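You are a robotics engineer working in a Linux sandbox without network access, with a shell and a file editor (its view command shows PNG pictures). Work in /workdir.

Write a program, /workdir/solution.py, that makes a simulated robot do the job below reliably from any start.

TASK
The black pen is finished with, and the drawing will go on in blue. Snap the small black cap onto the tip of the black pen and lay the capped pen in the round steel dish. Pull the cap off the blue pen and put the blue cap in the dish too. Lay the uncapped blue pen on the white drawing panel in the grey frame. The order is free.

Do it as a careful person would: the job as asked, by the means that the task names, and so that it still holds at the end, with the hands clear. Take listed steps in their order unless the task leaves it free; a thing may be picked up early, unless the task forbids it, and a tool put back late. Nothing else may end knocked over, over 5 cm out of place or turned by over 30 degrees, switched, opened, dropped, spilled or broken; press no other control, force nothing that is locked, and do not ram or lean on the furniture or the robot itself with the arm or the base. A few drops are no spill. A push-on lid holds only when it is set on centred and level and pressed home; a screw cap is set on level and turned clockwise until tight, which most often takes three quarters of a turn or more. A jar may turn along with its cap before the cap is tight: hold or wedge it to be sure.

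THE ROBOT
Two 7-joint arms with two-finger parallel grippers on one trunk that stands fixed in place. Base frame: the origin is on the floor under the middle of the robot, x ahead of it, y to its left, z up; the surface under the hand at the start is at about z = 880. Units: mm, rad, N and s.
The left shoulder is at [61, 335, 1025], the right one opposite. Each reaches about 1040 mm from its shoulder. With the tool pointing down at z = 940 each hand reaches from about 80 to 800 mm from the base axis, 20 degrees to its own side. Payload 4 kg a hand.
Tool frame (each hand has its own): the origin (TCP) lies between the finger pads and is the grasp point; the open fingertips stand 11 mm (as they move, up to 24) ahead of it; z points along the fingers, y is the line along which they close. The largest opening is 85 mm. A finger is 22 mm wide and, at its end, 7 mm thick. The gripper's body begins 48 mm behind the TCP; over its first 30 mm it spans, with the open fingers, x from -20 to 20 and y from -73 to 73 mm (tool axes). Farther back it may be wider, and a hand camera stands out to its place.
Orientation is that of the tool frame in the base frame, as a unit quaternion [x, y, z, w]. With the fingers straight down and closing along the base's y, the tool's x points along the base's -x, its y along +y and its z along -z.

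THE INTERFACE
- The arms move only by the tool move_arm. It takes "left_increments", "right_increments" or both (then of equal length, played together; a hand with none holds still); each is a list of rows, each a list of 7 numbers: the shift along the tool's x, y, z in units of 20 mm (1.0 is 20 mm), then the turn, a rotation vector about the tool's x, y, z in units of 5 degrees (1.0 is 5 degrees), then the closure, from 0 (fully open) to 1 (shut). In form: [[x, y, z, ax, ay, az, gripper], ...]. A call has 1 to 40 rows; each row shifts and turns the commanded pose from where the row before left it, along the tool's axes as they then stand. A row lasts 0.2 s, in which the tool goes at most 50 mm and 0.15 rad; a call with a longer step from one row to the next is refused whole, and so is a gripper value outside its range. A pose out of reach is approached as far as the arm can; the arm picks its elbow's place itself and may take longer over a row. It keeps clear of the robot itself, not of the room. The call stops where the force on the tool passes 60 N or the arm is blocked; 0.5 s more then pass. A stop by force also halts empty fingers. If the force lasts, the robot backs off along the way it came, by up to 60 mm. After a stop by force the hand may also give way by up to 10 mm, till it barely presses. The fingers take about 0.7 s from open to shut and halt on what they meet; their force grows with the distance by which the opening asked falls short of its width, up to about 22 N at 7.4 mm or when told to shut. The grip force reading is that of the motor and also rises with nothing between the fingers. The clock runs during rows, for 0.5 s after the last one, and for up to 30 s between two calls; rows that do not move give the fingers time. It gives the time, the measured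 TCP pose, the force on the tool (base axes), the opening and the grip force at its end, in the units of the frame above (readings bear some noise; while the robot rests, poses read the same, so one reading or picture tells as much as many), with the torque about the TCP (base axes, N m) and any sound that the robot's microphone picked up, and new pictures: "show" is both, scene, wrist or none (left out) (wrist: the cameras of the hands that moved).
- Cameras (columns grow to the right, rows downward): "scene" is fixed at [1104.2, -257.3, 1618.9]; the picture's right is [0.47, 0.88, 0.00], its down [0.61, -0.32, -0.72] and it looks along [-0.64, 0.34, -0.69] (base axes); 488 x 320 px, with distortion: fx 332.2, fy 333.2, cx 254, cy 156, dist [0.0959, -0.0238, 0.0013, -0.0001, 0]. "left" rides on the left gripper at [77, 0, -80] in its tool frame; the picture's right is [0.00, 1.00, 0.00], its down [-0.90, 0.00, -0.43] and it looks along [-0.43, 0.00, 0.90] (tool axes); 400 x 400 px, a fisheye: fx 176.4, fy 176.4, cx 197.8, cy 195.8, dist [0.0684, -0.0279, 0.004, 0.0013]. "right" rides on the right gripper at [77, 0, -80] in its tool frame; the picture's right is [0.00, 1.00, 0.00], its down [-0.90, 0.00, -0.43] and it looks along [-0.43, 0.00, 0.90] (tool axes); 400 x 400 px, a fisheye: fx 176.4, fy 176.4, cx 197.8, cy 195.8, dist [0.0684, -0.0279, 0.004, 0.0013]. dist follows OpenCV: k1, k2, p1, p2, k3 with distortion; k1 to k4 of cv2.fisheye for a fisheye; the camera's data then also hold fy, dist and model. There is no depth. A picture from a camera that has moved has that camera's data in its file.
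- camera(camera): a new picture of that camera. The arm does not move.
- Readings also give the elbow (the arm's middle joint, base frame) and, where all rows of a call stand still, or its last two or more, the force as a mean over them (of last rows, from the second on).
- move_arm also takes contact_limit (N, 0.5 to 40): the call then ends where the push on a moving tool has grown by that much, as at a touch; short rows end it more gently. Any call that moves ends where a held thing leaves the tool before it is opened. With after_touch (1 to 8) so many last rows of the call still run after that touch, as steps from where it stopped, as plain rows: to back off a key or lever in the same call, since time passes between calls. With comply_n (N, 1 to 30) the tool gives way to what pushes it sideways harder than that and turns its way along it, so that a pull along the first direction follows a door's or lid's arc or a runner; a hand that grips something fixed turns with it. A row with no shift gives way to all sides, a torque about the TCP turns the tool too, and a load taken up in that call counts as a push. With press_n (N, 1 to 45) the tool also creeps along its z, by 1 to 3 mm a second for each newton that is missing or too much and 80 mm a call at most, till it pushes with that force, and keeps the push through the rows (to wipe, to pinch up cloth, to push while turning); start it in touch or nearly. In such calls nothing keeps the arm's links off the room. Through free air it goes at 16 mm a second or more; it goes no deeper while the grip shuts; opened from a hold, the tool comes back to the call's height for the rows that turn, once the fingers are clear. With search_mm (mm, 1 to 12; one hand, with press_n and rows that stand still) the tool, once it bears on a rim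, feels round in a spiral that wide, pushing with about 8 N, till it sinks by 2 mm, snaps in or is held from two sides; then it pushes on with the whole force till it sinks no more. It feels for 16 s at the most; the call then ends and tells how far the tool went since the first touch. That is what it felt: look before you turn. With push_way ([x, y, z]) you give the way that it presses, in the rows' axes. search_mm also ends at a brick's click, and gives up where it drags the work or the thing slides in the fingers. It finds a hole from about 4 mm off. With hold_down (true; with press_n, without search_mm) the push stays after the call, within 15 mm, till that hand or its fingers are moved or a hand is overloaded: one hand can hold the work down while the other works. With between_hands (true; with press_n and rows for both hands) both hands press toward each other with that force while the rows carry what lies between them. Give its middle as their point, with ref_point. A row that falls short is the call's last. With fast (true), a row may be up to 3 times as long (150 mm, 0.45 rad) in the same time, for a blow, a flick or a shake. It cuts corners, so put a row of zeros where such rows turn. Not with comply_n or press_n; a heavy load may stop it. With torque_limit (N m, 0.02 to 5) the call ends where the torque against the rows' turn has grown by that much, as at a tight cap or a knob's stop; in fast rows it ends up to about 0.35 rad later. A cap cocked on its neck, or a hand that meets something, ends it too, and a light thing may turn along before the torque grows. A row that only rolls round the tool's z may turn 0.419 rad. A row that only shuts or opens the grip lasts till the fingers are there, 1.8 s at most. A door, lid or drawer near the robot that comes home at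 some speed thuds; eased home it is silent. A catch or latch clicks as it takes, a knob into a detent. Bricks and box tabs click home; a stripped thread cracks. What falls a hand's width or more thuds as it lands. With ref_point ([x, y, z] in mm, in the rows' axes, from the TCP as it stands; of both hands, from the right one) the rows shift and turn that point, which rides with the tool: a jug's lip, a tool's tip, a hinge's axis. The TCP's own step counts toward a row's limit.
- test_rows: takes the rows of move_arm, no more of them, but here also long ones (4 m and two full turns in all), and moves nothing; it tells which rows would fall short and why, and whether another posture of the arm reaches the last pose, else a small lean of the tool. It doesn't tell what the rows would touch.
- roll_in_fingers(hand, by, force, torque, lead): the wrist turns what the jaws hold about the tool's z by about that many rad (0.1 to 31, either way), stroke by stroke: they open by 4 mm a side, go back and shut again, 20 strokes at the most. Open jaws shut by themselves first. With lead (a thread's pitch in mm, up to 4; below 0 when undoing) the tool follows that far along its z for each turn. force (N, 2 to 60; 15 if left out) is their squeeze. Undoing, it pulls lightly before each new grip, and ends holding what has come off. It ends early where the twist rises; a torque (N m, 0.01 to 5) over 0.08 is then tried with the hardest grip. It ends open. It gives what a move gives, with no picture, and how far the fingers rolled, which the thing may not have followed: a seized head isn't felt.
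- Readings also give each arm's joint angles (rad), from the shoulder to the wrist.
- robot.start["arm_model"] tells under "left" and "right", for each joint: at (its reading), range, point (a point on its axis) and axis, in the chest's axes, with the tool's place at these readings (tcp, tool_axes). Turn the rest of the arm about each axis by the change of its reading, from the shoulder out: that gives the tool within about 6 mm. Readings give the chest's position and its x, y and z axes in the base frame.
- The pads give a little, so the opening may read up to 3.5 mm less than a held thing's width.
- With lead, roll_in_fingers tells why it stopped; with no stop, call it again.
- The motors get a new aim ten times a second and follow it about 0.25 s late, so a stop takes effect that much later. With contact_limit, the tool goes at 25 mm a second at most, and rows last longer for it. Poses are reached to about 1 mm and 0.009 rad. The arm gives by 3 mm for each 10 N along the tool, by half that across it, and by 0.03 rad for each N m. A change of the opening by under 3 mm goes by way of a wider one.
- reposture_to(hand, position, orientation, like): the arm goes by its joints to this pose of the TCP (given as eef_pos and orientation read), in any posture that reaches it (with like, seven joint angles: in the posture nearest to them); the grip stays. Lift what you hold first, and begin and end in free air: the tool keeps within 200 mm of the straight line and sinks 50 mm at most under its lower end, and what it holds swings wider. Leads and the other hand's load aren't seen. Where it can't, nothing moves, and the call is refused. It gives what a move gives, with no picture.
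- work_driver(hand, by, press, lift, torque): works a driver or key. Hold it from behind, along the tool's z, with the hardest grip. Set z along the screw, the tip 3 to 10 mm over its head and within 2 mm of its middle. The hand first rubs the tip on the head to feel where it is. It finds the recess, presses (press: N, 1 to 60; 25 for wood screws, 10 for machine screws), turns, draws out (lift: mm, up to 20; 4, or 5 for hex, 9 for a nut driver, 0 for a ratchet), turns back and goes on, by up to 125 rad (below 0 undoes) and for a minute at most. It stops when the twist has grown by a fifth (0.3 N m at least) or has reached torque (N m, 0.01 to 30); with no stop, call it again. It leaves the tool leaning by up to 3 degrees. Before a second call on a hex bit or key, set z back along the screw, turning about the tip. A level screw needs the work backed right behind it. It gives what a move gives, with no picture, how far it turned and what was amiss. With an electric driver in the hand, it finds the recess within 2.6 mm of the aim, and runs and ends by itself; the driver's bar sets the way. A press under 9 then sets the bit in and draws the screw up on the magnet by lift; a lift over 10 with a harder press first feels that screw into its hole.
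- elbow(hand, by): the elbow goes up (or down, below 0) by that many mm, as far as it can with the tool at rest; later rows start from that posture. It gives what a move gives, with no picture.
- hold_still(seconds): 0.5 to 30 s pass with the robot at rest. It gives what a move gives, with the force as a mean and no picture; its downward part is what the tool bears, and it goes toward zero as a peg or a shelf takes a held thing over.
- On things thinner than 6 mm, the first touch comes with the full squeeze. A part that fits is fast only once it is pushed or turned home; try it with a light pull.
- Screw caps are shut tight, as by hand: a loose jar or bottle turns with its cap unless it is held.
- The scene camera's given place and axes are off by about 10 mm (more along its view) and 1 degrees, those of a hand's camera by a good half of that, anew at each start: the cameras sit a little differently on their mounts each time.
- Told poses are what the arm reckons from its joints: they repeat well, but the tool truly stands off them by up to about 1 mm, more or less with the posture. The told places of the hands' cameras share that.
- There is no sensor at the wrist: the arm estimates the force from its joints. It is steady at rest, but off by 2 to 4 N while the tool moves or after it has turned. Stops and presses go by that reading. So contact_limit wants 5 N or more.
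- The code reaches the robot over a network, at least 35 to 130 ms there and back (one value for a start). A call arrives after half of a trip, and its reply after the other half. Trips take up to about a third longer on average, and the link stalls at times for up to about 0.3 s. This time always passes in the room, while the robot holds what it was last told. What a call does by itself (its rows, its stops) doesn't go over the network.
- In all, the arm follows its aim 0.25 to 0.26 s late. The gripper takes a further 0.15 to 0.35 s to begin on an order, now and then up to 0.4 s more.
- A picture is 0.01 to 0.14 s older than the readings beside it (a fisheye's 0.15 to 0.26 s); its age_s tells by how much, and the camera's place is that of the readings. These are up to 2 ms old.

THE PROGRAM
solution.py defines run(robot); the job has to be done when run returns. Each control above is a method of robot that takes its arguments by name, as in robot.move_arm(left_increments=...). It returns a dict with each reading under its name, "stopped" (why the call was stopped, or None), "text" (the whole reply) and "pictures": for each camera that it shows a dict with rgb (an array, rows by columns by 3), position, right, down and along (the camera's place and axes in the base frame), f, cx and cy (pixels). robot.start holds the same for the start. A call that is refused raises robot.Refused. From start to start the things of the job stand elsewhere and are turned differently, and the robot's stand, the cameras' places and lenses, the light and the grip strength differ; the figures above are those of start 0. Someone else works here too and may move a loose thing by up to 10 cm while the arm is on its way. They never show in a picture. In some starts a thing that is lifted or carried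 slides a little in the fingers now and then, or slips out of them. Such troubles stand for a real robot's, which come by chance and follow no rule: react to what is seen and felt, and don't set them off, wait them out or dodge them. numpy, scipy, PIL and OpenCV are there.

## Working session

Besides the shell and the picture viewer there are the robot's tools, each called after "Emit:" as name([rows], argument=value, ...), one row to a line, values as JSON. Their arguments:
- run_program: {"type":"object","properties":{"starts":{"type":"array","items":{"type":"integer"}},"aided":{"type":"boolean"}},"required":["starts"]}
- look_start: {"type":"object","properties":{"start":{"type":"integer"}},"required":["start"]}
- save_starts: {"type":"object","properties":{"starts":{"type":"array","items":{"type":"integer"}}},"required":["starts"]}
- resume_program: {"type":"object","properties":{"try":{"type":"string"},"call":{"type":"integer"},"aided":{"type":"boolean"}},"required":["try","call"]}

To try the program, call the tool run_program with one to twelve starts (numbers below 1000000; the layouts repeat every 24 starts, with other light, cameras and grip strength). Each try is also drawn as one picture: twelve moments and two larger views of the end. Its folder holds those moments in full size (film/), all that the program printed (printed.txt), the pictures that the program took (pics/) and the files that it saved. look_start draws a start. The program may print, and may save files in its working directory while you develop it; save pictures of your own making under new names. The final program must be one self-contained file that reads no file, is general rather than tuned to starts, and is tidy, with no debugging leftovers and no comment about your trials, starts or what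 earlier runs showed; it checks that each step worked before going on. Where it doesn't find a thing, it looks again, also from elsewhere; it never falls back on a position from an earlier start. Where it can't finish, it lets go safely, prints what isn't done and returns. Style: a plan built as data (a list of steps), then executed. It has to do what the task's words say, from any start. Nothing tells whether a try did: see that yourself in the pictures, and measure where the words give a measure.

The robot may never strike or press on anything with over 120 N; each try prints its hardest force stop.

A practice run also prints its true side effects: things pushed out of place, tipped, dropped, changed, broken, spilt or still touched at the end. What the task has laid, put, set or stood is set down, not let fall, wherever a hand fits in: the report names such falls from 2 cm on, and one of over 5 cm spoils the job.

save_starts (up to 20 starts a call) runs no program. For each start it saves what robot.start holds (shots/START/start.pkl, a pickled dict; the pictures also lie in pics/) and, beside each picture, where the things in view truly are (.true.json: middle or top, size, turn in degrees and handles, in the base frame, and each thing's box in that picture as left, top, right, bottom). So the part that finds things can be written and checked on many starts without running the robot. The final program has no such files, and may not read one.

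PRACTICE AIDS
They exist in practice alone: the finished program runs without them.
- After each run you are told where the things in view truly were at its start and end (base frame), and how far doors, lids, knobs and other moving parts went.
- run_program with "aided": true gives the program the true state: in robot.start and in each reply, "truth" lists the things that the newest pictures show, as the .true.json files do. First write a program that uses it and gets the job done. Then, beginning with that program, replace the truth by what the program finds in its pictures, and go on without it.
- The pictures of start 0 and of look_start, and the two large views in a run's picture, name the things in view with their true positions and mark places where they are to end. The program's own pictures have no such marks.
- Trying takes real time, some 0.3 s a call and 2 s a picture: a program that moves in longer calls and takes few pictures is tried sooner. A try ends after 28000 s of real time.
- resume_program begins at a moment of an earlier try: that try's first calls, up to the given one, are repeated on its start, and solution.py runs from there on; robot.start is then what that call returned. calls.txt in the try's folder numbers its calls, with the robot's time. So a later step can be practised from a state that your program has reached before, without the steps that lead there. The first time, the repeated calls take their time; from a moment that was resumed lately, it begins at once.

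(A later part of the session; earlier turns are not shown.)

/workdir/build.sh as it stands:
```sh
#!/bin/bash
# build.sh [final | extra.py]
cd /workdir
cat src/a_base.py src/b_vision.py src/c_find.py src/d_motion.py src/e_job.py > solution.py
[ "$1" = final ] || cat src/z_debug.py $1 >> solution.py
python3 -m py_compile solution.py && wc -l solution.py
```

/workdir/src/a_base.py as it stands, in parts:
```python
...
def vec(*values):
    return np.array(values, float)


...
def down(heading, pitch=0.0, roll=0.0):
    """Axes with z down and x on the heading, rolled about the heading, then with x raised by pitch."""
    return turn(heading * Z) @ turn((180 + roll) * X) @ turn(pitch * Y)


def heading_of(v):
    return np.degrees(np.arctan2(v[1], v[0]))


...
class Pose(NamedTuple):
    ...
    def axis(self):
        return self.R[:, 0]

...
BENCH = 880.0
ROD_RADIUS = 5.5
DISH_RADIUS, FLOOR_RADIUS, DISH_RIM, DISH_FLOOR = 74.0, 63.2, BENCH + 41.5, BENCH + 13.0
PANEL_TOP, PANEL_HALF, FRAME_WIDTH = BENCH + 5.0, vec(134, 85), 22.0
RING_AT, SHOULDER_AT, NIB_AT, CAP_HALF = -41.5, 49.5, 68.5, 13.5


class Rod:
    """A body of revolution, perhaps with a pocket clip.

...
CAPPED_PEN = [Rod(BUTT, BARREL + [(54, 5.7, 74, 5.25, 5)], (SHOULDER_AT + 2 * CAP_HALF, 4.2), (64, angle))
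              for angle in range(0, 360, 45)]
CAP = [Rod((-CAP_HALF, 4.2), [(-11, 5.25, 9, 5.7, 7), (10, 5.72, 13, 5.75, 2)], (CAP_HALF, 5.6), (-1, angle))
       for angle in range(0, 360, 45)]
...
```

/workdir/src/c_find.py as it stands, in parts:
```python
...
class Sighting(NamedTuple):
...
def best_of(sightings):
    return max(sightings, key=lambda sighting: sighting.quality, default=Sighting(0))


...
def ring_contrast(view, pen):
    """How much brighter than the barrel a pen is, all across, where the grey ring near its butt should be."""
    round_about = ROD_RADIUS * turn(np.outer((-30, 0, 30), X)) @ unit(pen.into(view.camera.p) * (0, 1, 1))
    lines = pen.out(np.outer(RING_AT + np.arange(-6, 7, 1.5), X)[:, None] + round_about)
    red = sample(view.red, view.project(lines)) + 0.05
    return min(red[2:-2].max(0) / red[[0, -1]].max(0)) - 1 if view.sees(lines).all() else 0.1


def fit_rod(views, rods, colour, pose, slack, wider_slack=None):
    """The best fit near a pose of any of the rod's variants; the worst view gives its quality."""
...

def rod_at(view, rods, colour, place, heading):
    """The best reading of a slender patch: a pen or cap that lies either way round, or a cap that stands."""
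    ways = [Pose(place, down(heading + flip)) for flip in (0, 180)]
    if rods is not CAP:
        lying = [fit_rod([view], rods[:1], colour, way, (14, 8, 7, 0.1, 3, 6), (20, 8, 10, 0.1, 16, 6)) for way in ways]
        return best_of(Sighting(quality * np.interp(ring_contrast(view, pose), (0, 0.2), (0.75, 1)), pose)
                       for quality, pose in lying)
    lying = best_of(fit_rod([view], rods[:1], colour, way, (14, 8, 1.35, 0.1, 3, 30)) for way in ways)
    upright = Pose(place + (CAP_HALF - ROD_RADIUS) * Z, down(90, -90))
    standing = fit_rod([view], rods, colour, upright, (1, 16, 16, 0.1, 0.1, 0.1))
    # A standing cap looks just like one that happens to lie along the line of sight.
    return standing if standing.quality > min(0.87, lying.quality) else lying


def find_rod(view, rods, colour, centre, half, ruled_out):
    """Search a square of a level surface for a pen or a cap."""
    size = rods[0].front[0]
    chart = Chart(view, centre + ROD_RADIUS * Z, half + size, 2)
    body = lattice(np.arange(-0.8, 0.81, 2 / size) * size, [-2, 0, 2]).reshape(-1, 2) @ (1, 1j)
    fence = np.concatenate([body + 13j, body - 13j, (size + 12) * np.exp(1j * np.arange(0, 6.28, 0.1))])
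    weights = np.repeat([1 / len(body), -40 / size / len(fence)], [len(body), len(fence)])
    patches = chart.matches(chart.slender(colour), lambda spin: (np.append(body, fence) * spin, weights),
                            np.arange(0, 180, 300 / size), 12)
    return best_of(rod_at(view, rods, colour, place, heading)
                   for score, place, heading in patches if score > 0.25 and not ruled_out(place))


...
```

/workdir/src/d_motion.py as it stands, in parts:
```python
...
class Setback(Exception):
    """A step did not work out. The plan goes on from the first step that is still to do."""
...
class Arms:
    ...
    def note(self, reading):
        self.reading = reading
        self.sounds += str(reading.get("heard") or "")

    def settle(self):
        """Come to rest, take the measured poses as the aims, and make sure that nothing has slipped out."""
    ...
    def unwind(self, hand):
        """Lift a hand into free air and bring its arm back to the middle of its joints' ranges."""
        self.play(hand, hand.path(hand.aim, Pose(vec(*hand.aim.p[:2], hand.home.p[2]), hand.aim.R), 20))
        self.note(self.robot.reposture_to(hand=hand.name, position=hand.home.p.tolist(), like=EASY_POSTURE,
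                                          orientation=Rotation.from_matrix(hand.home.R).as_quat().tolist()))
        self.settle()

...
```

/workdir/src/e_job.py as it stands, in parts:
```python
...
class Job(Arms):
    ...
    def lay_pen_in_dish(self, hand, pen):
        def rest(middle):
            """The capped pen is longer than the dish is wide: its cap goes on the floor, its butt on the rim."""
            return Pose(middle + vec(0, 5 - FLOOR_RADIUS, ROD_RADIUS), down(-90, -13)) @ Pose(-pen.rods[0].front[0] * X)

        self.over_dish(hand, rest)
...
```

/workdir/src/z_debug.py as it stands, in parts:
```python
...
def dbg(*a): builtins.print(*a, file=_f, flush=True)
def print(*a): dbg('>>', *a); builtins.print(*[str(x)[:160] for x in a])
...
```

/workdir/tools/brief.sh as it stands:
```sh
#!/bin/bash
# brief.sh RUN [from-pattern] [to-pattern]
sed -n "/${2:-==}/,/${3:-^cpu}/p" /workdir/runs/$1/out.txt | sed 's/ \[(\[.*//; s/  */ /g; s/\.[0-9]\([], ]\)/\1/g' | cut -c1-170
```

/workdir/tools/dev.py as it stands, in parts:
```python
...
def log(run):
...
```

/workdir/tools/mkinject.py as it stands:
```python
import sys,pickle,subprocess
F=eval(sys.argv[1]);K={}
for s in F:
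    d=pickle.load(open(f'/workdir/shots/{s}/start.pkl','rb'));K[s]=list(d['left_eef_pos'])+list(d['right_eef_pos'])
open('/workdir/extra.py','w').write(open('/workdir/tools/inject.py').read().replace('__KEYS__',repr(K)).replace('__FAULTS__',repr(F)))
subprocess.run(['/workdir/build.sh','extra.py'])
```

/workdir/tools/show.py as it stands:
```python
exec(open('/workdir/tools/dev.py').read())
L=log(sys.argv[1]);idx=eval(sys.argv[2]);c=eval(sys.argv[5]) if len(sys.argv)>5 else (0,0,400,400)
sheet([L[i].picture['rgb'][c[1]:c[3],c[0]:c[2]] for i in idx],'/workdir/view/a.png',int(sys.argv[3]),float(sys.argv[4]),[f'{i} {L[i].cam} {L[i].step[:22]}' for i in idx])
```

View /workdir/view/a.png

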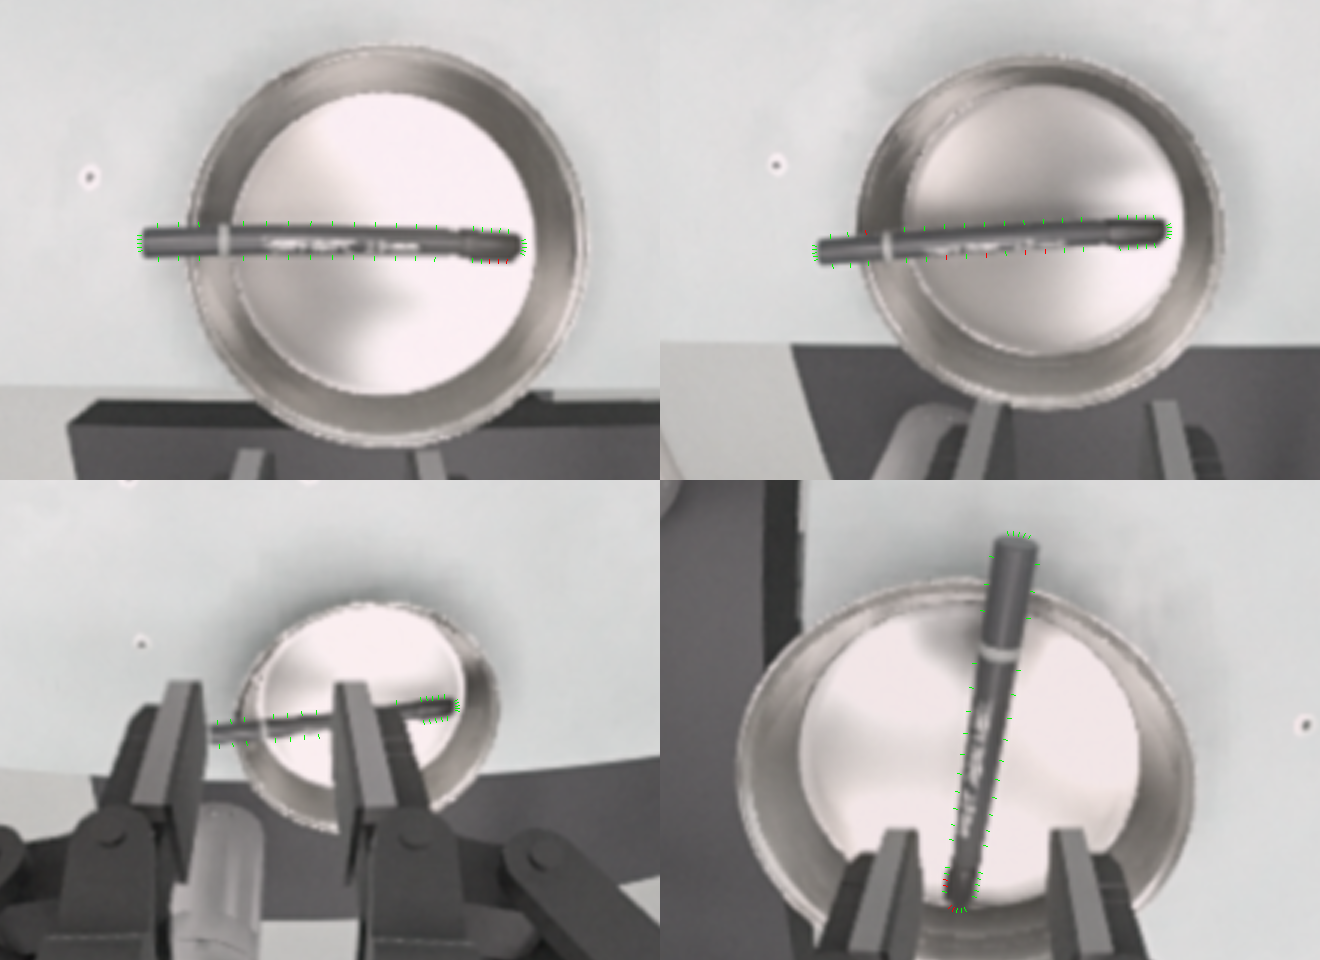

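```bash
cd /workdir && cp src_bak_021/c_find.py src/c_find.py && cp src_bak_021/e_job.py src/e_job.py && python3 - <<'E'
p='src/c_find.py';s=open(p).read()
old=s[s.index('def rod_at('):s.index('def find_rod(')]
new='''def pen_at(view, rods, colour, place, heading):
    """The best reading of a slender patch as a pen: either way round and, above the bench, perhaps leaning."""
    tilts = (0, -PEN_LEAN, PEN_LEAN) if place[2] > DISH_FLOOR else (0,)
    fits = [fit_rod([view], rods[:1], colour, Pose(place, down(heading + flip, tilt)), (14, 8, 7, 0.1, 3, 5.5))
            for flip in (0, 180) for tilt in tilts]
    return best_of(Sighting(quality * np.interp(ring_contrast(view, pose), (0, 0.2), (0.75, 1)), pose)
                   for quality, pose in fits)


def cap_at(view, rods, colour, place, heading):
    """The best reading of a slender patch as a cap: lying either way round, or standing."""
    lying = best_of(fit_rod([view], rods[:1], colour, Pose(place, down(heading + flip)), (14, 8, 1.35, 0.1, 3, 30))
                    for flip in (0, 180))
    upright = Pose(place + (CAP_HALF - ROD_RADIUS) * Z, down(90, -90))
    standing = fit_rod([view], rods, colour, upright, (1, 16, 16, 0.1, 0.1, 0.1))
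    # A standing cap looks just like one that happens to lie along the line of sight.
    return standing if standing.quality > min(0.87, lying.quality) else lying


'''
s=s.replace(old,new)
s=s.replace('''    return best_of(rod_at(view, rods, colour, place, heading)
''','''    return best_of((cap_at if rods is CAP else pen_at)(view, rods, colour, place, heading)
''')
open(p,'w').write(s)
p='src/a_base.py';s=open(p).read()
s=s.replace('''RING_AT, SHOULDER_AT, NIB_AT, CAP_HALF = -41.5, 49.5, 68.5, 13.5
''','''RING_AT, SHOULDER_AT, NIB_AT, CAP_HALF = -41.5, 49.5, 68.5, 13.5

# A pen is longer than the dish's floor is wide: it leans by this much from the floor to the rim.
PEN_LEAN = 13.0
''')
open(p,'w').write(s)
p='src/e_job.py';s=open(p).read()
s=s.replace('''            """The capped pen is longer than the dish is wide: its cap goes on the floor, its butt on the rim."""
            return Pose(middle + vec(0, 5 - FLOOR_RADIUS, ROD_RADIUS), down(-90, -13)) @ Pose(-pen.rods[0].front[0] * X)
''','''            cap_end = Pose(middle + vec(0, 5 - FLOOR_RADIUS, ROD_RADIUS), down(-90, -PEN_LEAN))
            return cap_end @ Pose(-pen.rods[0].front[0] * X)
''')
open(p,'w').write(s)
E
cat > /tmp/t1.py <<'E'
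exec(open('/workdir/tools/dev.py').read())
L=log('020_start1')
def ps(p): return '%s h%.1f t%.1f'%(p.p,heading_of(p.axis),np.degrees(np.arcsin(p.axis[2])))
for i in range(15,23):
    v=L[i];t=time.process_time()
    s=find_rod(v,CAPPED_PEN,'black',vec(306,216,DISH_FLOOR+17),50,lambda p:False)
    s2=find_rod(v,CAPPED_PEN,'black',vec(306,216,BENCH),150,lambda p:False)
    print(i,'%.2f'%s.quality,s.pose and ps(s.pose),'| %.2f'%s2.quality,s2.pose and ps(s2.pose),'%.1f'%(time.process_time()-t))
E
python3 /tmp/t1.py; cat tools/inject.py
```

```text
15 0.90 [311.08 238.12 914.55] h-91.0 t-13.3 | 0.49 [232.51  91.34 886.4 ] h-90.2 t-0.2 2.7
16 0.82 [310.36 239.01 913.84] h-90.9 t-13.1 | 0.46 [299.98 264.25 881.81] h-86.5 t1.0 2.9
17 0.80 [312.76 232.89 915.73] h90.7 t11.3 | 0.69 [287.71 287.23 886.56] h-81.8 t-0.1 1.5
18 0.90 [310.12 237.71 914.99] h-91.0 t-13.2 | 0.42 [234.01 322.88 885.92] h90.2 t0.0 2.3
19 0.95 [311.27 238.28 915.12] h-90.8 t-13.3 | 0.45 [309.77 252.35 885.29] h-90.0 t-0.2 2.3
20 0.82 [310.56 239.07 913.96] h-90.9 t-13.1 | 0.43 [305.72 238.47 886.38] h-91.1 t-0.0 1.7
21 0.81 [312.65 233.26 915.81] h90.6 t11.3 | 0.70 [293.77 234.77 885.06] h-83.2 t0.0 1.0
22 0.89 [310.66 237.47 915.82] h-90.9 t-13.1 | 0.34 [236.01 277.2  884.7 ] h89.9 t-0.9 2.3


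# ===== fault injection (development only) =====
import os as _os
_KEYS = __KEYS__
_FAULTS = __FAULTS__
_Spy0 = _Spy
class _Spy(_Spy0):
    def __init__(s, r):
        super().__init__(r)
        p = np.array(r.start['left_eef_pos'] + r.start['right_eef_pos'])
        s.num = min(_KEYS, key=lambda k: length(p - _KEYS[k])); s.faults = [list(f) for f in _FAULTS[s.num]]
        dbg('start', s.num, s.faults, _os.getcwd())
    def move_arm(s, **a):
        call = _Spy0.__getattr__(s, 'move_arm')
        for f in s.faults:
            key = f[1] + '_increments'
            if f[0] in _st['step'] and key in a and a[key][-1][6] == 1 and np.abs(np.array(a[key])[:, :6]).sum() > 0.5:
                f[2] -= 1
                if f[2] == 0:
                    rows = a[key]
                    if isinstance(f[3], tuple):
                        h = getattr(_st['job'], f[1]); h.grasp = h.grasp @ Pose(vec(f[3][0], 0, f[3][1]), turn(f[3][2] * Y)); dbg('!! belief upset', f)
                        continue
                    k = max(1, min(len(rows) - 1, round(f[3] * len(rows))))
                    r = s.r.move_arm(**{key: rows[:k]}); dbg('!! drop', f, r[f[1] + '_eef_pos'])
                    s.r.move_arm(**{key: [[0] * 6 + [1 - 18 / 85]]}); s.r.hold_still(seconds=0.5); s.r.move_arm(**{key: [[0] * 6 + [1]]})
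                    return call(**{**a, key: rows[k:] or [[0] * 6 + [1]]})
        return call(**a)
_ji = Job.__init__
def _j(s, r): _st['job'] = s; _ji(s, r)
Job.__init__ = _j
```

```bash
cd /workdir && python3 - <<'E'
p='tools/inject.py';s=open(p).read()
if 'unwind' not in s:
    s=s.replace('''                    if isinstance(f[3], tuple):''','''                    if f[3] == 'unwind':
                        job = _st['job']; job.note(call(**a)); job.settle(); dbg('!! unwind', job.reading[f[1] + '_joint angles']); job.unwind(getattr(job, f[1])); dbg('!! after', job.reading[f[1] + '_joint angles'], job.reading[f[1] + '_eef_pos']); raise Setback('injected unwind')
                    if isinstance(f[3], tuple):''')
open(p,'w').write(s)
E
python3 tools/mkinject.py "{9:[('lay the blue pen','right',2,0.4)],1:[('lay the black pen','left',2,0.97)],3:[('lay the blue pen','right',1,0.7)],4:[('lay the black pen','left',2,'unwind'),('lay the blue pen','right',2,'unwind')],8:[('lay the blue pen','right',2,0.9)]}"
```

```text
1223 solution.py
```

Emit:
run_program(starts=[9,1,3,4,8], aided=true)

```text
start 9: the program ran to its end; ended at 282 s after 207 calls; force stops 0; side effects: none; picture: runs/021_start9/film.png
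truly, at the start (base frame, mm): pen middle [558.0, 50.0, 885.0], turned -90.0 degrees; steel parts dish middle [558.0, 267.0, 901.0], turned 78.0 degrees; pen middle [558.0, -200.0, 886.0], turned -90.0 degrees; white drawing panel top [798.0, 124.0, 885.0], turned -90.0 degrees; pen cap middle [500.0, -81.0, 893.0], turned -90.0 degrees; pen cap middle [621.0, -201.0, 885.0], turned -90.0 degrees; wavy front clamp lever middle [690.0, 315.0, 894.0], turned to -0.0 degrees (shut 0.0, open 90.0); wavy contour stand middle [719.0, 346.0, 1019.0], turned -135.0 degrees; wavy rear clamp lever middle [740.0, 365.0, 894.0], turned to -0.0 degrees (shut 0.0, open 90.0); pen cap middle [730.0, -423.0, 893.0], turned -70.0 degrees
truly, at the end (base frame, mm): pen middle [558.0, 282.0, 915.0], turned -179.0 degrees; steel parts dish middle [558.0, 267.0, 901.0], turned 78.0 degrees; pen middle [802.0, 87.0, 891.0], turned -58.0 degrees; white drawing panel top [798.0, 124.0, 885.0], turned -90.0 degrees; pen cap middle [524.0, 269.0, 899.0], turned -90.0 degrees; pen cap middle [558.0, 221.0, 902.0], turned 175.0 degrees; wavy front clamp lever middle [690.0, 315.0, 894.0], turned to -0.0 degrees (shut 0.0, open 90.0); wavy contour stand middle [719.0, 346.0, 1019.0], turned -135.0 degrees; wavy rear clamp lever middle [740.0, 365.0, 894.0], turned to -0.0 degrees (shut 0.0, open 90.0); pen cap middle [730.0, -423.0, 893.0], turned -70.0 degrees
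truly, parts that move: wavy front clamp lever turns from 0 (shut) to 90 (open) degrees: -0 at the start, -0 to -0 on the way, -0 at the end; wavy rear clamp lever turns from 0 (shut) to 90 (open) degrees: -0 at the start, -0 to -0 on the way, -0 at the end; spiral front clamp lever turns from 0 (shut) to 90 (open) degrees: -0 at the start, -0 to -0 on the way, -0 at the end; spiral rear clamp lever turns from 0 (shut) to 90 (open) degrees: -0 at the start, -0 to -0 on the way, -0 at the end
pick up the black pen: the black pen is no longer where it was seen
lay the blue pen on the drawing panel: the blue pen slipped out of the fingers
The job is done.

start 1: the program ran to its end; ended at 270 s after 171 calls; force stops 0; side effects: none; picture: runs/021_start1/film.png
truly, at the start (base frame, mm): pen middle [458.0, 100.0, 885.0], turned -90.0 degrees; steel parts dish middle [306.0, 217.0, 901.0], turned -108.0 degrees; pen middle [458.0, -150.0, 886.0], turned -90.0 degrees; white drawing panel top [698.0, 174.0, 885.0], turned -90.0 degrees; pen cap middle [521.0, -151.0, 885.0], turned -90.0 degrees; pen cap middle [400.0, -31.0, 893.0], turned -90.0 degrees; wavy front clamp lever middle [590.0, 365.0, 894.0], turned to -0.0 degrees (shut 0.0, open 90.0); wavy contour stand middle [619.0, 396.0, 1019.0], turned -135.0 degrees; white drawing panel middle [698.0, 168.0, 884.0], turned -90.0 degrees; drawing frame middle [700.0, 175.0, 883.0], turned -90.0 degrees; pen cap middle [630.0, -373.0, 893.0], turned -70.0 degrees; wavy rear clamp lever middle [640.0, 415.0, 894.0], turned to -0.0 degrees (shut 0.0, open 90.0); pen middle [709.0, 267.0, 894.0], turned 107.0 degrees; spiral front clamp lever middle [690.0, 415.0, 894.0], turned to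 -0.0 degrees (shut 0.0, open 90.0); spiral contour stand middle [719.0, 446.0, 1029.0], turned -135.0 degrees; ruler middle [572.0, -478.0, 882.0], turned -88.0 degrees
truly, at the end (base frame, mm): pen middle [311.0, 239.0, 916.0], turned 175.0 degrees; steel parts dish middle [306.0, 217.0, 901.0], turned -108.0 degrees; pen middle [701.0, 138.0, 891.0], turned -51.0 degrees; white drawing panel top [698.0, 174.0, 885.0], turned -90.0 degrees; pen cap middle [310.0, 179.0, 902.0], turned -175.0 degrees; pen cap middle [272.0, 221.0, 899.0], turned -90.0 degrees; wavy front clamp lever middle [590.0, 365.0, 894.0], turned to -0.0 degrees (shut 0.0, open 90.0); wavy contour stand middle [619.0, 396.0, 1019.0], turned -135.0 degrees; pen cap middle [630.0, -373.0, 893.0], turned -70.0 degrees; ruler middle [572.0, -478.0, 882.0], turned -88.0 degrees; wavy rear clamp lever middle [640.0, 415.0, 894.0], turned to -0.0 degrees (shut 0.0, open 90.0); white drawing panel middle [698.0, 168.0, 884.0], turned -90.0 degrees; drawing frame middle [700.0, 175.0, 883.0], turned -90.0 degrees; pen middle [709.0, 267.0, 894.0], turned 107.0 degrees; spiral front clamp lever middle [690.0, 415.0, 894.0], turned to -0.0 degrees (shut 0.0, open 90.0); spiral contour stand middle [719.0, 446.0, 1029.0], turned -135.0 degrees
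truly, parts that move: wavy front clamp lever turns from 0 (shut) to 90 (open) degrees: -0 at the start, -0 to -0 on the way, -0 at the end; wavy rear clamp lever turns from 0 (shut) to 90 (open) degrees: -0 at the start, -0 to -0 on the way, -0 at the end; spiral front clamp lever turns from 0 (shut) to 90 (open) degrees: -0 at the start, -0 to -0 on the way, -0 at the end; spiral rear clamp lever turns from 0 (shut) to 90 (open) degrees: -0 at the start, -0 to -0 on the way, -0 at the end
lay the black pen in the dish: the black pen slipped out of the fingers
The job is done.

start 3: the program ran to its end; ended at 256 s after 186 calls; force stops 0; side effects: none; picture: runs/021_start3/film.png
truly, at the start (base frame, mm): pen middle [508.0, -1.0, 885.0], turned -90.0 degrees; steel parts dish middle [476.0, 432.0, 901.0], turned 76.0 degrees; pen middle [508.0, -250.0, 886.0], turned -90.0 degrees; white drawing panel top [748.0, 74.0, 885.0], turned -90.0 degrees; pen cap middle [450.0, -131.0, 893.0], turned -90.0 degrees; pen cap middle [571.0, -251.0, 885.0], turned -90.0 degrees; wavy contour stand middle [669.0, 296.0, 1019.0], turned -135.0 degrees; wavy front clamp lever middle [641.0, 265.0, 894.0], turned to -0.0 degrees (shut 0.0, open 90.0); wavy rear clamp lever middle [691.0, 315.0, 894.0], turned to -0.0 degrees (shut 0.0, open 90.0); spiral contour stand middle [769.0, 346.0, 1029.0], turned -135.0 degrees; white drawing panel middle [748.0, 67.0, 884.0], turned -90.0 degrees; drawing frame middle [750.0, 75.0, 883.0], turned -90.0 degrees; spiral front clamp lever middle [741.0, 315.0, 894.0], turned to -0.0 degrees (shut 0.0, open 90.0)
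truly, at the end (base frame, mm): pen middle [476.0, 447.0, 916.0], turned 168.0 degrees; steel parts dish middle [476.0, 432.0, 901.0], turned 76.0 degrees; pen middle [749.0, 36.0, 890.0], turned -59.0 degrees; white drawing panel top [748.0, 74.0, 885.0], turned -90.0 degrees; pen cap middle [475.0, 387.0, 902.0], turned 179.0 degrees; pen cap middle [441.0, 434.0, 899.0], turned -90.0 degrees; wavy front clamp lever middle [641.0, 265.0, 894.0], turned to -0.0 degrees (shut 0.0, open 90.0); wavy contour stand middle [669.0, 296.0, 1019.0], turned -135.0 degrees; wavy rear clamp lever middle [691.0, 315.0, 894.0], turned to -0.0 degrees (shut 0.0, open 90.0); spiral front clamp lever middle [741.0, 315.0, 894.0], turned to -0.0 degrees (shut 0.0, open 90.0); spiral contour stand middle [769.0, 346.0, 1029.0], turned -135.0 degrees; pen cap middle [680.0, -473.0, 893.0], turned -70.0 degrees; drawing frame middle [750.0, 75.0, 883.0], turned -90.0 degrees; white drawing panel middle [748.0, 67.0, 884.0], turned -90.0 degrees
truly, parts that move: wavy front clamp lever turns from 0 (shut) to 90 (open) degrees: -0 at the start, -0 to -0 on the way, -0 at the end; wavy rear clamp lever turns from 0 (shut) to 90 (open) degrees: -0 at the start, -0 to -0 on the way, -0 at the end; spiral front clamp lever turns from 0 (shut) to 90 (open) degrees: -0 at the start, -0 to -0 on the way, -0 at the end; spiral rear clamp lever turns from 0 (shut) to 90 (open) degrees: -0 at the start, -0 to -0 on the way, -0 at the end
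lay the blue pen on the drawing panel: the blue pen slipped out of the fingers
The job is done.

start 4: the program ran to its end; ended at 272 s after 185 calls; force stops 0; side effects: none; picture: runs/021_start4/film.png
truly, at the start (base frame, mm): pen middle [559.0, 49.0, 885.0], turned -90.0 degrees; steel parts dish middle [471.0, 226.0, 901.0], turned 163.0 degrees; pen middle [558.0, -200.0, 886.0], turned -90.0 degrees; white drawing panel top [798.0, 124.0, 885.0], turned -90.0 degrees; pen cap middle [500.0, -81.0, 893.0], turned -90.0 degrees; pen cap middle [621.0, -201.0, 885.0], turned -90.0 degrees; wavy front clamp lever middle [691.0, 315.0, 894.0], turned to -0.0 degrees (shut 0.0, open 90.0); wavy contour stand middle [719.0, 346.0, 1019.0], turned -135.0 degrees; wavy rear clamp lever middle [741.0, 365.0, 894.0], turned to -0.0 degrees (shut 0.0, open 90.0); pen cap middle [730.0, -423.0, 893.0], turned -70.0 degrees; white drawing panel middle [798.0, 117.0, 884.0], turned -90.0 degrees; drawing frame middle [800.0, 125.0, 883.0], turned -90.0 degrees
truly, at the end (base frame, mm): pen middle [472.0, 240.0, 915.0], turned 169.0 degrees; steel parts dish middle [471.0, 226.0, 901.0], turned 163.0 degrees; pen middle [800.0, 86.0, 890.0], turned -58.0 degrees; white drawing panel top [798.0, 124.0, 885.0], turned -90.0 degrees; pen cap middle [442.0, 268.0, 899.0], turned -69.0 degrees; pen cap middle [471.0, 180.0, 902.0], turned -180.0 degrees; wavy front clamp lever middle [691.0, 315.0, 894.0], turned to -0.0 degrees (shut 0.0, open 90.0); wavy contour stand middle [719.0, 346.0, 1019.0], turned -135.0 degrees; wavy rear clamp lever middle [741.0, 365.0, 894.0], turned to -0.0 degrees (shut 0.0, open 90.0); pen cap middle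 [730.0, -423.0, 893.0], turned -70.0 degrees
truly, parts that move: wavy front clamp lever turns from 0 (shut) to 90 (open) degrees: -0 at the start, -0 to -0 on the way, -0 at the end; wavy rear clamp lever turns from 0 (shut) to 90 (open) degrees: -0 at the start, -0 to -0 on the way, -0 at the end; spiral front clamp lever turns from 0 (shut) to 90 (open) degrees: -0 at the start, -0 to -0 on the way, -0 at the end; spiral rear clamp lever turns from 0 (shut) to 90 (open) degrees: -0 at the start, -0 to -0 on the way, -0 at the end
lay the black pen in the dish: injected unwind
lay the blue cap in the dish: the blue cap slipped out of the fingers
lay the blue pen on the drawing panel: injected unwind
The job is done.

start 8: the program ran to its end; ended at 237 s after 168 calls; force stops 0; side effects: none; picture: runs/021_start8/film.png
truly, at the start (base frame, mm): pen middle [509.0, 49.0, 885.0], turned -90.0 degrees; steel parts dish middle [387.0, 329.0, 901.0], turned -91.0 degrees; pen middle [508.0, -200.0, 886.0], turned -90.0 degrees; white drawing panel top [748.0, 124.0, 885.0], turned -90.0 degrees; pen cap middle [450.0, -81.0, 893.0], turned -90.0 degrees; wavy front clamp lever middle [641.0, 315.0, 894.0], turned to -0.0 degrees (shut 0.0, open 90.0); wavy contour stand middle [669.0, 346.0, 1019.0], turned -135.0 degrees; pen cap middle [571.0, -201.0, 885.0], turned -90.0 degrees; wavy rear clamp lever middle [691.0, 365.0, 894.0], turned to -0.0 degrees (shut 0.0, open 90.0); white drawing panel middle [748.0, 117.0, 884.0], turned -90.0 degrees; drawing frame middle [750.0, 125.0, 883.0], turned -90.0 degrees; spiral front clamp lever middle [741.0, 365.0, 894.0], turned to -0.0 degrees (shut 0.0, open 90.0); spiral contour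 stand middle [769.0, 396.0, 1029.0], turned -135.0 degrees; pen middle [759.0, 217.0, 894.0], turned 107.0 degrees
truly, at the end (base frame, mm): pen middle [387.0, 344.0, 915.0], turned 169.0 degrees; steel parts dish middle [387.0, 329.0, 901.0], turned -91.0 degrees; pen middle [726.0, 79.0, 891.0], turned -58.0 degrees; white drawing panel top [748.0, 124.0, 885.0], turned -90.0 degrees; pen cap middle [386.0, 284.0, 903.0], turned -169.0 degrees; pen cap middle [353.0, 332.0, 899.0], turned -90.0 degrees; wavy front clamp lever middle [641.0, 315.0, 894.0], turned to -0.0 degrees (shut 0.0, open 90.0); wavy contour stand middle [669.0, 346.0, 1019.0], turned -135.0 degrees; wavy rear clamp lever middle [691.0, 365.0, 894.0], turned to -0.0 degrees (shut 0.0, open 90.0); pen cap middle [680.0, -423.0, 893.0], turned -70.0 degrees; white drawing panel middle [748.0, 117.0, 884.0], turned -90.0 degrees; drawing frame middle [750.0, 125.0, 883.0], turned -90.0 degrees; spiral front clamp lever middle [741.0, 365.0, 894.0], turned to -0.0 degrees (shut 0.0, open 90.0); spiral contour stand middle [769.0, 396.0, 1029.0], turned -135.0 degrees; ruler middle [622.0, -528.0, 882.0], turned -88.0 degrees
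truly, parts that move: wavy front clamp lever turns from 0 (shut) to 90 (open) degrees: -0 at the start, -0 to -0 on the way, -0 at the end; wavy rear clamp lever turns from 0 (shut) to 90 (open) degrees: -0 at the start, -0 to -0 on the way, -0 at the end; spiral front clamp lever turns from 0 (shut) to 90 (open) degrees: -0 at the start, -0 to -0 on the way, -0 at the end; spiral rear clamp lever turns from 0 (shut) to 90 (open) degrees: -0 at the start, -0 to -0 on the way, -0 at the end
lay the blue pen on the drawing panel: the blue pen slipped out of the fingers
The job is done.
```

```bash
cd /workdir && tools/brief.sh 021_start4 'lay the black pen' 'lay the blue pen' | head -90; echo; tools/brief.sh 021_start9 'pick up the black pen' 'snap the' | head -30; cat runs/021_start4/printed.txt
```

```text
start 4 [['lay the black pen', 'left', 2, 'unwind'], ['lay the blue pen', 'right', 2, 'unwind']] /workdir/runs/021_start4
== calibrate the left camera t0 call None
== calibrate the right camera t8 call 3
== look over the bench t19 call 6
 view 0 right [ 399 -109 1089] call 10
 find_rod 0.95 [558 49 885] h0 t-0.5
 find_rod 0.94 [ 559 -200. 884] h-0 t-0.3
 find_rod 0.99 [501 -79. 893] h47 t-90.0
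 view 1 left [ 399 269 1089] call 14
 find_dish 0.85 [470 226 893. ] h-0 t-0.0
 view 2 right [ 600. -61. 1030] call 18
 find_panel 0.85 [799 126 885. ] h90 t0.0
== pick up the black cap t36 call 18
 t38 ([399, 269, 1089], [-2, -0, -1], 85.1) ([600, -61, 1030], [1, -2, 1], 28.5) 
 view 3 right [502 -71. 970] call 23
 find_rod 0.97 [500 -80 893] h-117 t-90.0
 view 4 right [499 -72 940] call 27
 fit_rod 0.96 [500. -80 893] h-117 t-90.0
 t52 ([399, 269, 1089], [-3, 1, -3], 85.1) ([500, -71, 915], [-0, 2, 0], 11.5) 
== pick up the black pen t54 call 32
 t55 ([399, 269, 1089], [-2, 0, -2], 27.5) ([499, -71, 949], [-0, 0, -1], 11.5) 
 view 5 left [558 49 962] call 38
 find_rod 0.91 [557 49 886] h-0 t-0.3
 view 6 left [557. 49 929] call 42
 fit_rod 0.90 [558. 49 886] h-0 t-0.4
 t72 ([558, 49, 904], [-0, 0, 1], 27.5) ([409, -229, 940], [1, 1, 0], 11.5) TOUCH 
 t76 ([558, 49, 905], [-0, 0, -0], 10.9) ([409, -229, 940], [1, 1, 0], 11.5) 
 view 7 left [558 49 940] call 51
 fit_rod 0.98 [557 49 921] h0 t-1.1
 fit_rod 0.98 [557 49 921] h0 t-1.3
 grasp left [-0 -0. 18] h0 t0 change [-0 0. -0] [ 0. -0 0. ]
== snap the black cap onto the black pen t78 call 51
 view 8 right [ 485 -269 939] call 56
 fit_rod 0.87 [ 479 -142 935] h-91 t0.6
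 fit_rod 0.87 [ 479 -142 935] h-91 t0.6
 grasp left [ 0 -0. 18] h0 t0 change [ 0 0. -0] [0. 0 0. ]
 view 9 left [ 466 -141 948] call 58
 fit_rod 0.88 [ 479 -246 933] h90 t-0.1
 fit_rod 0.89 [ 479 -246 933] h90 t-0.2
 grasp right [-0 0. 24. ] h0 t70 change [-0 0. 0] [ 0. -0 0. ]
 view 10 right [ 486 -256 940] call 62
 fit_rod 0.87 [ 480 -141 933] h-90 t-0.2
 fit_rod 0.88 [ 480 -141 933] h-90 t-0.2
 grasp left [ 0 -0. 18] h0 t0 change [0 0. 0] [0. 0 0. ]
 view 11 left [ 467 -140 946] call 64
 fit_rod 0.83 [ 480 -234. 934] h89 t-0.3
 fit_rod 0.83 [ 480 -234. 934] h90 t-0.5
 grasp right [-0 0. 24] h0 t70 change [ 0 0. -0] [ 0. -0 0. ]
 t102 ([467, -135, 946], [-0, 10, 1], 10.9) ([487, -218, 938], [1, -9, -2], 11.5) {'heard': 'snap'}
 t103 ([468, -133, 946], [-2, 12, 1], 10.9) ([487, -217, 938], [2, -11, -2], 11.5) 
 t104 ([466, -140, 947], [1, 1, 0], 10.9) ([485, -225, 939], [0, -2, -2], 11.5) 
 t106 ([465, -141, 947], [0, 0, 1], 10.9) ([485, -225, 939], [-0, 0, -1], 35.5) 
 view 12 left [ 465 -141 947. ] call 74
 fit_rod 0.98 [ 479 -139 933] h-89 t-0.1
 fit_rod 0.59 [ 479 -131. 932] h-93 t1.9
== lay the black pen in the dish t108 call 74
 view 13 left [471. 253 956] call 78
 find_dish 0.73 [470 225 893] h0 t0.0
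 view 14 left [471. 253 956] call 80
 fit_rod 0.93 [470 255 937] h-89 t-0.4
 fit_rod 0.93 [470 255 937] h-89 t-0.5
 grasp left [-2. -0. 18] h0 t0 change [-2 0. 0] [ 0. -0 0. ]
!! unwind [0.024, 0.445, -0.508, 1.646, 0.431, 1.239, 0.902]
!! after [0.227, 0.075, -0.112, 1.672, 0.01, 1.398, -0.342] [380, 219, 1080]
>> lay the black pen in the dish: injected unwind
== lay the black pen in the dish t127 call 85
 view 15 left [470 249 955] call 88
 find_dish 0.74 [470 226. 893] h0 t0.0
 view 16 left [470 249 955] call 90
 fit_rod 0.92 [470 251 936] h-89 t0.1
 fit_rod 0.92 [470 251 936] h-89 t0.0
 grasp left [-1 -0. 19. ] h0 t0 change [0 0. 0] [ 0. -0 0. ]
 t142 ([470, 236, 934], [-0, 0, 3], 10.9) ([484, -284, 938], [-0, 0, -0], 35.5) TOUCH 
 t145 ([470, 236, 934], [-0, -0, 1], 24.3) ([484, -284, 938], [0, 0, -0], 35.5) 
 view 17 left [ 469 236 1004] call 98
 fit_rod 0.83 [471 241 916] h-90 t-12.0
== pick up the blue pen t148 call 98
 t150 ([469, 236, 1004], [0, -0, 0], 24.3) ([484, -284, 938], [-0, 0, -0], 27.5) 
 view 18 right [ 553 -200 960] call 103
 find_rod 0.89 [ 557 -200 884. ] h-0 t-0.3
 view 19 right [ 550 -200 929] call 107
 fit_rod 0.90 [ 557 -200 884] h-0 t-0.5
 t163 ([469, 236, 1004], [-1, 0, 1], 24.3) ([551, -200, 905], [-1, 0, 0], 27.5) TOUCH 
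 t166 ([469, 236, 1004], [-0, 0, 0], 24.3) ([551, -200, 906], [-0, 0, 1], 10.9) 
 view 20 right [ 551 -200 941] call 116
 fit_rod 0.97 [ 557 -200 920] h-0 t-0.2
 fit_rod 0.97 [ 557 -200 920] h-0 t-0.5
 grasp right [-7 -0. 20] h0 t35 change [-0 0. 0. ] [ 0. -0. 0.]
== pull the cap off the blue pen t169 call 116
 t176 ([469, 236, 1004], [0, 0, 1], 35.2) ([495, -172, 949], [-0, 0, -1], 10.9) 

== pick up the black pen t53 call 32
 t55 ([399, 270, 1089], [1, -4, 2], 28.5) ([499, -73, 950], [1, -0, -1], 11.5) 
 view 5 left [558 48 960] call 38
 find_rod 0.91 [558 49 885] h-0 t-0.1
 view 6 left [558 50 928] call 42
 fit_rod 0.00 [558 49 885] h-0 t-0.2
>> pick up the black pen: the black pen is no longer where it was seen
== pick up the black pen t66 call 42
 view 7 left [558 49. 958] call 46
 find_rod 0.95 [569 138 885] h8 t0.3
 view 8 left [569 138 960] call 50
 find_rod 0.99 [569 138. 885] h8 t-0.2
 find_rod 0.25 [680. 204 916] h-88 t0.0
 view 9 left [570 138 928] call 54
 fit_rod 0.98 [569 138 885] h8 t-0.5
 t82 ([569, 137, 903], [-0, -0, 0], 28.5) ([409, -231, 942], [-0, -1, -2], 11.2) TOUCH 
 t85 ([569, 137, 904], [0, -0, 0], 11.2) ([409, -231, 942], [-1, -2, -1], 11.2) 
 view 10 left [569 137 939] call 63
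 fit_rod 0.97 [569 137 920] h8 t-0.7
 fit_rod 0.97 [569 137 920] h8 t-1.3
 grasp left [-0 -0. 19. ] h0 t0 change [-0 0. -0] [ 0. -0 0. ]
== snap the black cap onto the black pen t88 call 63
lay the black pen in the dish: injected unwind
lay the blue cap in the dish: the blue cap slipped out of the fingers
lay the blue pen on the drawing panel: injected unwind
The job is done.
```

```bash
cd /workdir && tools/brief.sh 021_start4 '== pull the cap' '== lay the blue pen' | head -90; grep -n "lay the blue cap" runs/021_start4/joints.txt | cut -c1-220; sed -n 136,160p runs/021_start4/calls.txt
```

```text
== pull the cap off the blue pen t169 call 116
 t176 ([469, 236, 1004], [0, 0, 1], 35.2) ([495, -172, 949], [-0, 0, -1], 10.9) 
 view 21 left [466 -51 946] call 124
 fit_rod 0.95 [ 480 -165 935. ] h90 t0.1
 fit_rod 0.95 [ 480 -165 935. ] h90 t0.1
 grasp right [-6 -0. 20] h0 t34 change [ 1 0. -0] [0. 0 0. ]
 t186 ([466, -98, 946], [-0, 0, 3], 11.5) ([495, -172, 948], [-1, 1, -1], 10.9) 
 t191 ([466, -42, 947], [-0, 0, 2], 11.5) ([494, -172, 948], [0, 2, -0], 10.9) {'heard': 'pop'}
 view 22 left [467. -42 947] call 130
 fit_rod 0.49 [ 479 -180 933] h90 t0.0
 fit_rod 0.95 [ 479 -164 933] h90 t-0.0
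== lay the blue cap in the dish t192 call 130
 view 23 left [416. 225 954] call 133
 find_dish 0.72 [470. 226 893] h0 t-0.0
 t200 ([430, 226, 936], [0, -1, -0], 0.0) ([494, -172, 948], [0, 2, -1], 10.9) stopped in row 3 (left hand): the held thing left the tool; the commanded pose is now the m
>> lay the blue cap in the dish: the blue cap slipped out of the fingers
== pick up the blue cap t201 call 136
 t202 ([430, 226, 936], [0, -0, 0], 28.2) ([494, -172, 948], [0, 2, -1], 10.9) 
 view 24 left [ 386 226 1030] call 141
 find_rod 0.81 [441 271 885] h22 t0.2
 find_rod 0.86 [441. 268 898] h22 t0.5
 view 25 left [437 267 972] call 145
 find_rod 0.69 [443. 270 893] h75 t-90.0
 find_rod 0.78 [440. 268 898] h21 t0.4
== lay the blue pen on the drawing panel t208 call 145
94:['lay the blue cap in the dish', 196.3, [[415.8, 226.2, 954.5], [1.0, 0.003, -0.001, 0.002], [0.613, 0.258, 0.419, 1.894, -0.126, 1.016, -0.147], [153.9, 270.8, 1430.9], [0.1, -0.6, 0.7]], [[494.3, -172.9, 948.4], [0.
95:['lay the blue cap in the dish', 197.5, [[416.0, 225.8, 954.5], [1.0, 0.002, 0.0, 0.001], [0.614, 0.258, 0.419, 1.894, -0.124, 1.014, -0.147], [153.9, 270.8, 1430.9], [-1.1, 0.0, -0.3]], [[494.3, -172.8, 948.3], [0.70
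96:['lay the blue cap in the dish', 198.4, [[430.3, 226.5, 938.5], [1.0, -0.002, -0.001, 0.001], [0.586, 0.312, 0.41, 1.881, -0.15, 0.979, -0.105], [172.9, 261.9, 1424.1], [-0.8, 1.0, 0.2]], [[494.4, -172.8, 948.3], [0.7
97:['lay the blue cap in the dish', 199.5, [[430.0, 226.7, 936.6], [1.0, -0.003, 0.0, 0.001], [0.585, 0.314, 0.41, 1.885, -0.152, 0.972, -0.103], [174.0, 262.0, 1423.9], [0.8, -1.0, -0.2]], [[494.3, -172.8, 948.3], [0.70
98:['lay the blue cap in the dish', 200.6, [[430.0, 226.6, 936.6], [1.0, -0.003, 0.0, 0.001], [0.585, 0.314, 0.41, 1.885, -0.152, 0.972, -0.103], [174.0, 262.0, 1423.9], [0.0, -1.5, -0.2]], [[494.3, -172.8, 948.3], [0.70
136 200.6 s hold_still
137 201.8 s move_arm
138 201.8 s test_rows
139 203.2 s move_arm
140 204.4 s hold_still
141 204.4 s camera
142 205.5 s test_rows
143 207.0 s move_arm
144 208.2 s hold_still
145 208.2 s camera
146 210.4 s move_arm
147 213.8 s move_arm
148 214.9 s hold_still
149 215.0 s camera
150 216.4 s move_arm
151 216.5 s test_rows
152 218.4 s move_arm
153 219.6 s hold_still
154 221.9 s move_arm
155 226.8 s reposture_to
156 228.0 s hold_still
157 231.8 s move_arm
158 232.9 s hold_still
159 233.0 s camera
160 233.3 s test_rows
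```

```bash
cd /workdir && python3 tools/show.py 021_start4 "[22,23,24,25]" 4 1; grep -A1 "view 2[2-5]" runs/021_start4/out.txt | cut -c1-400; grep "held thing left" runs/021_start4/out.txt | cut -c1-700
```

```text
 view 22 left [467.  -42.8 947.5] call 130 [([472, 240, 915], 169, 102), ([479, -166, 933], 1, 90), ([480, -49, 933], -5, 90), ([471, 180, 902], -180, 102), ([730, -423, 893], -70, 0)]
    fit_rod 0.49 [ 479.9 -180.9  933.8] h90.0 t0.0
--
 view 23 left [416.  225.8 954.5] call 133 [([472, 240, 915], 169, 102), ([479, -166, 933], 2, 90), ([422, 225, 935], -90, 90), ([471, 180, 902], -180, 102), ([730, -423, 893], -70, 0)]
    find_dish 0.72 [470.  226.1 893.1] h0.0 t-0.0
--
 view 24 left [ 386.2  226.4 1030.1] call 141 [([472, 240, 915], 169, 102), ([479, -166, 933], 2, 90), ([442, 268, 899], -69, 90), ([471, 180, 902], -180, 102), ([730, -423, 893], -70, 0)]
    find_rod 0.81 [441.1 271.8 885.5] h22.9 t0.2
--
 view 25 left [437.1 267.7 972.7] call 145 [([472, 240, 915], 169, 102), ([479, -166, 933], 2, 90), ([442, 268, 899], -69, 90), ([471, 180, 902], -180, 102), ([730, -423, 893], -70, 0)]
    find_rod 0.69 [443.  270.2 893.5] h75.3 t-90.0
  t200 ([430.0, 226.7, 936.6], [0.8, -1.0, -0.2], 0.0) ([494.3, -172.8, 948.3], [0.3, 2.5, -1.5], 10.9) stopped in row 3 (left hand): the held thing left the tool; the commanded pose is now the measured one {'stopped in row 3 (left': 'the held thing left the tool; the commanded pose is now the measured one'}
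```

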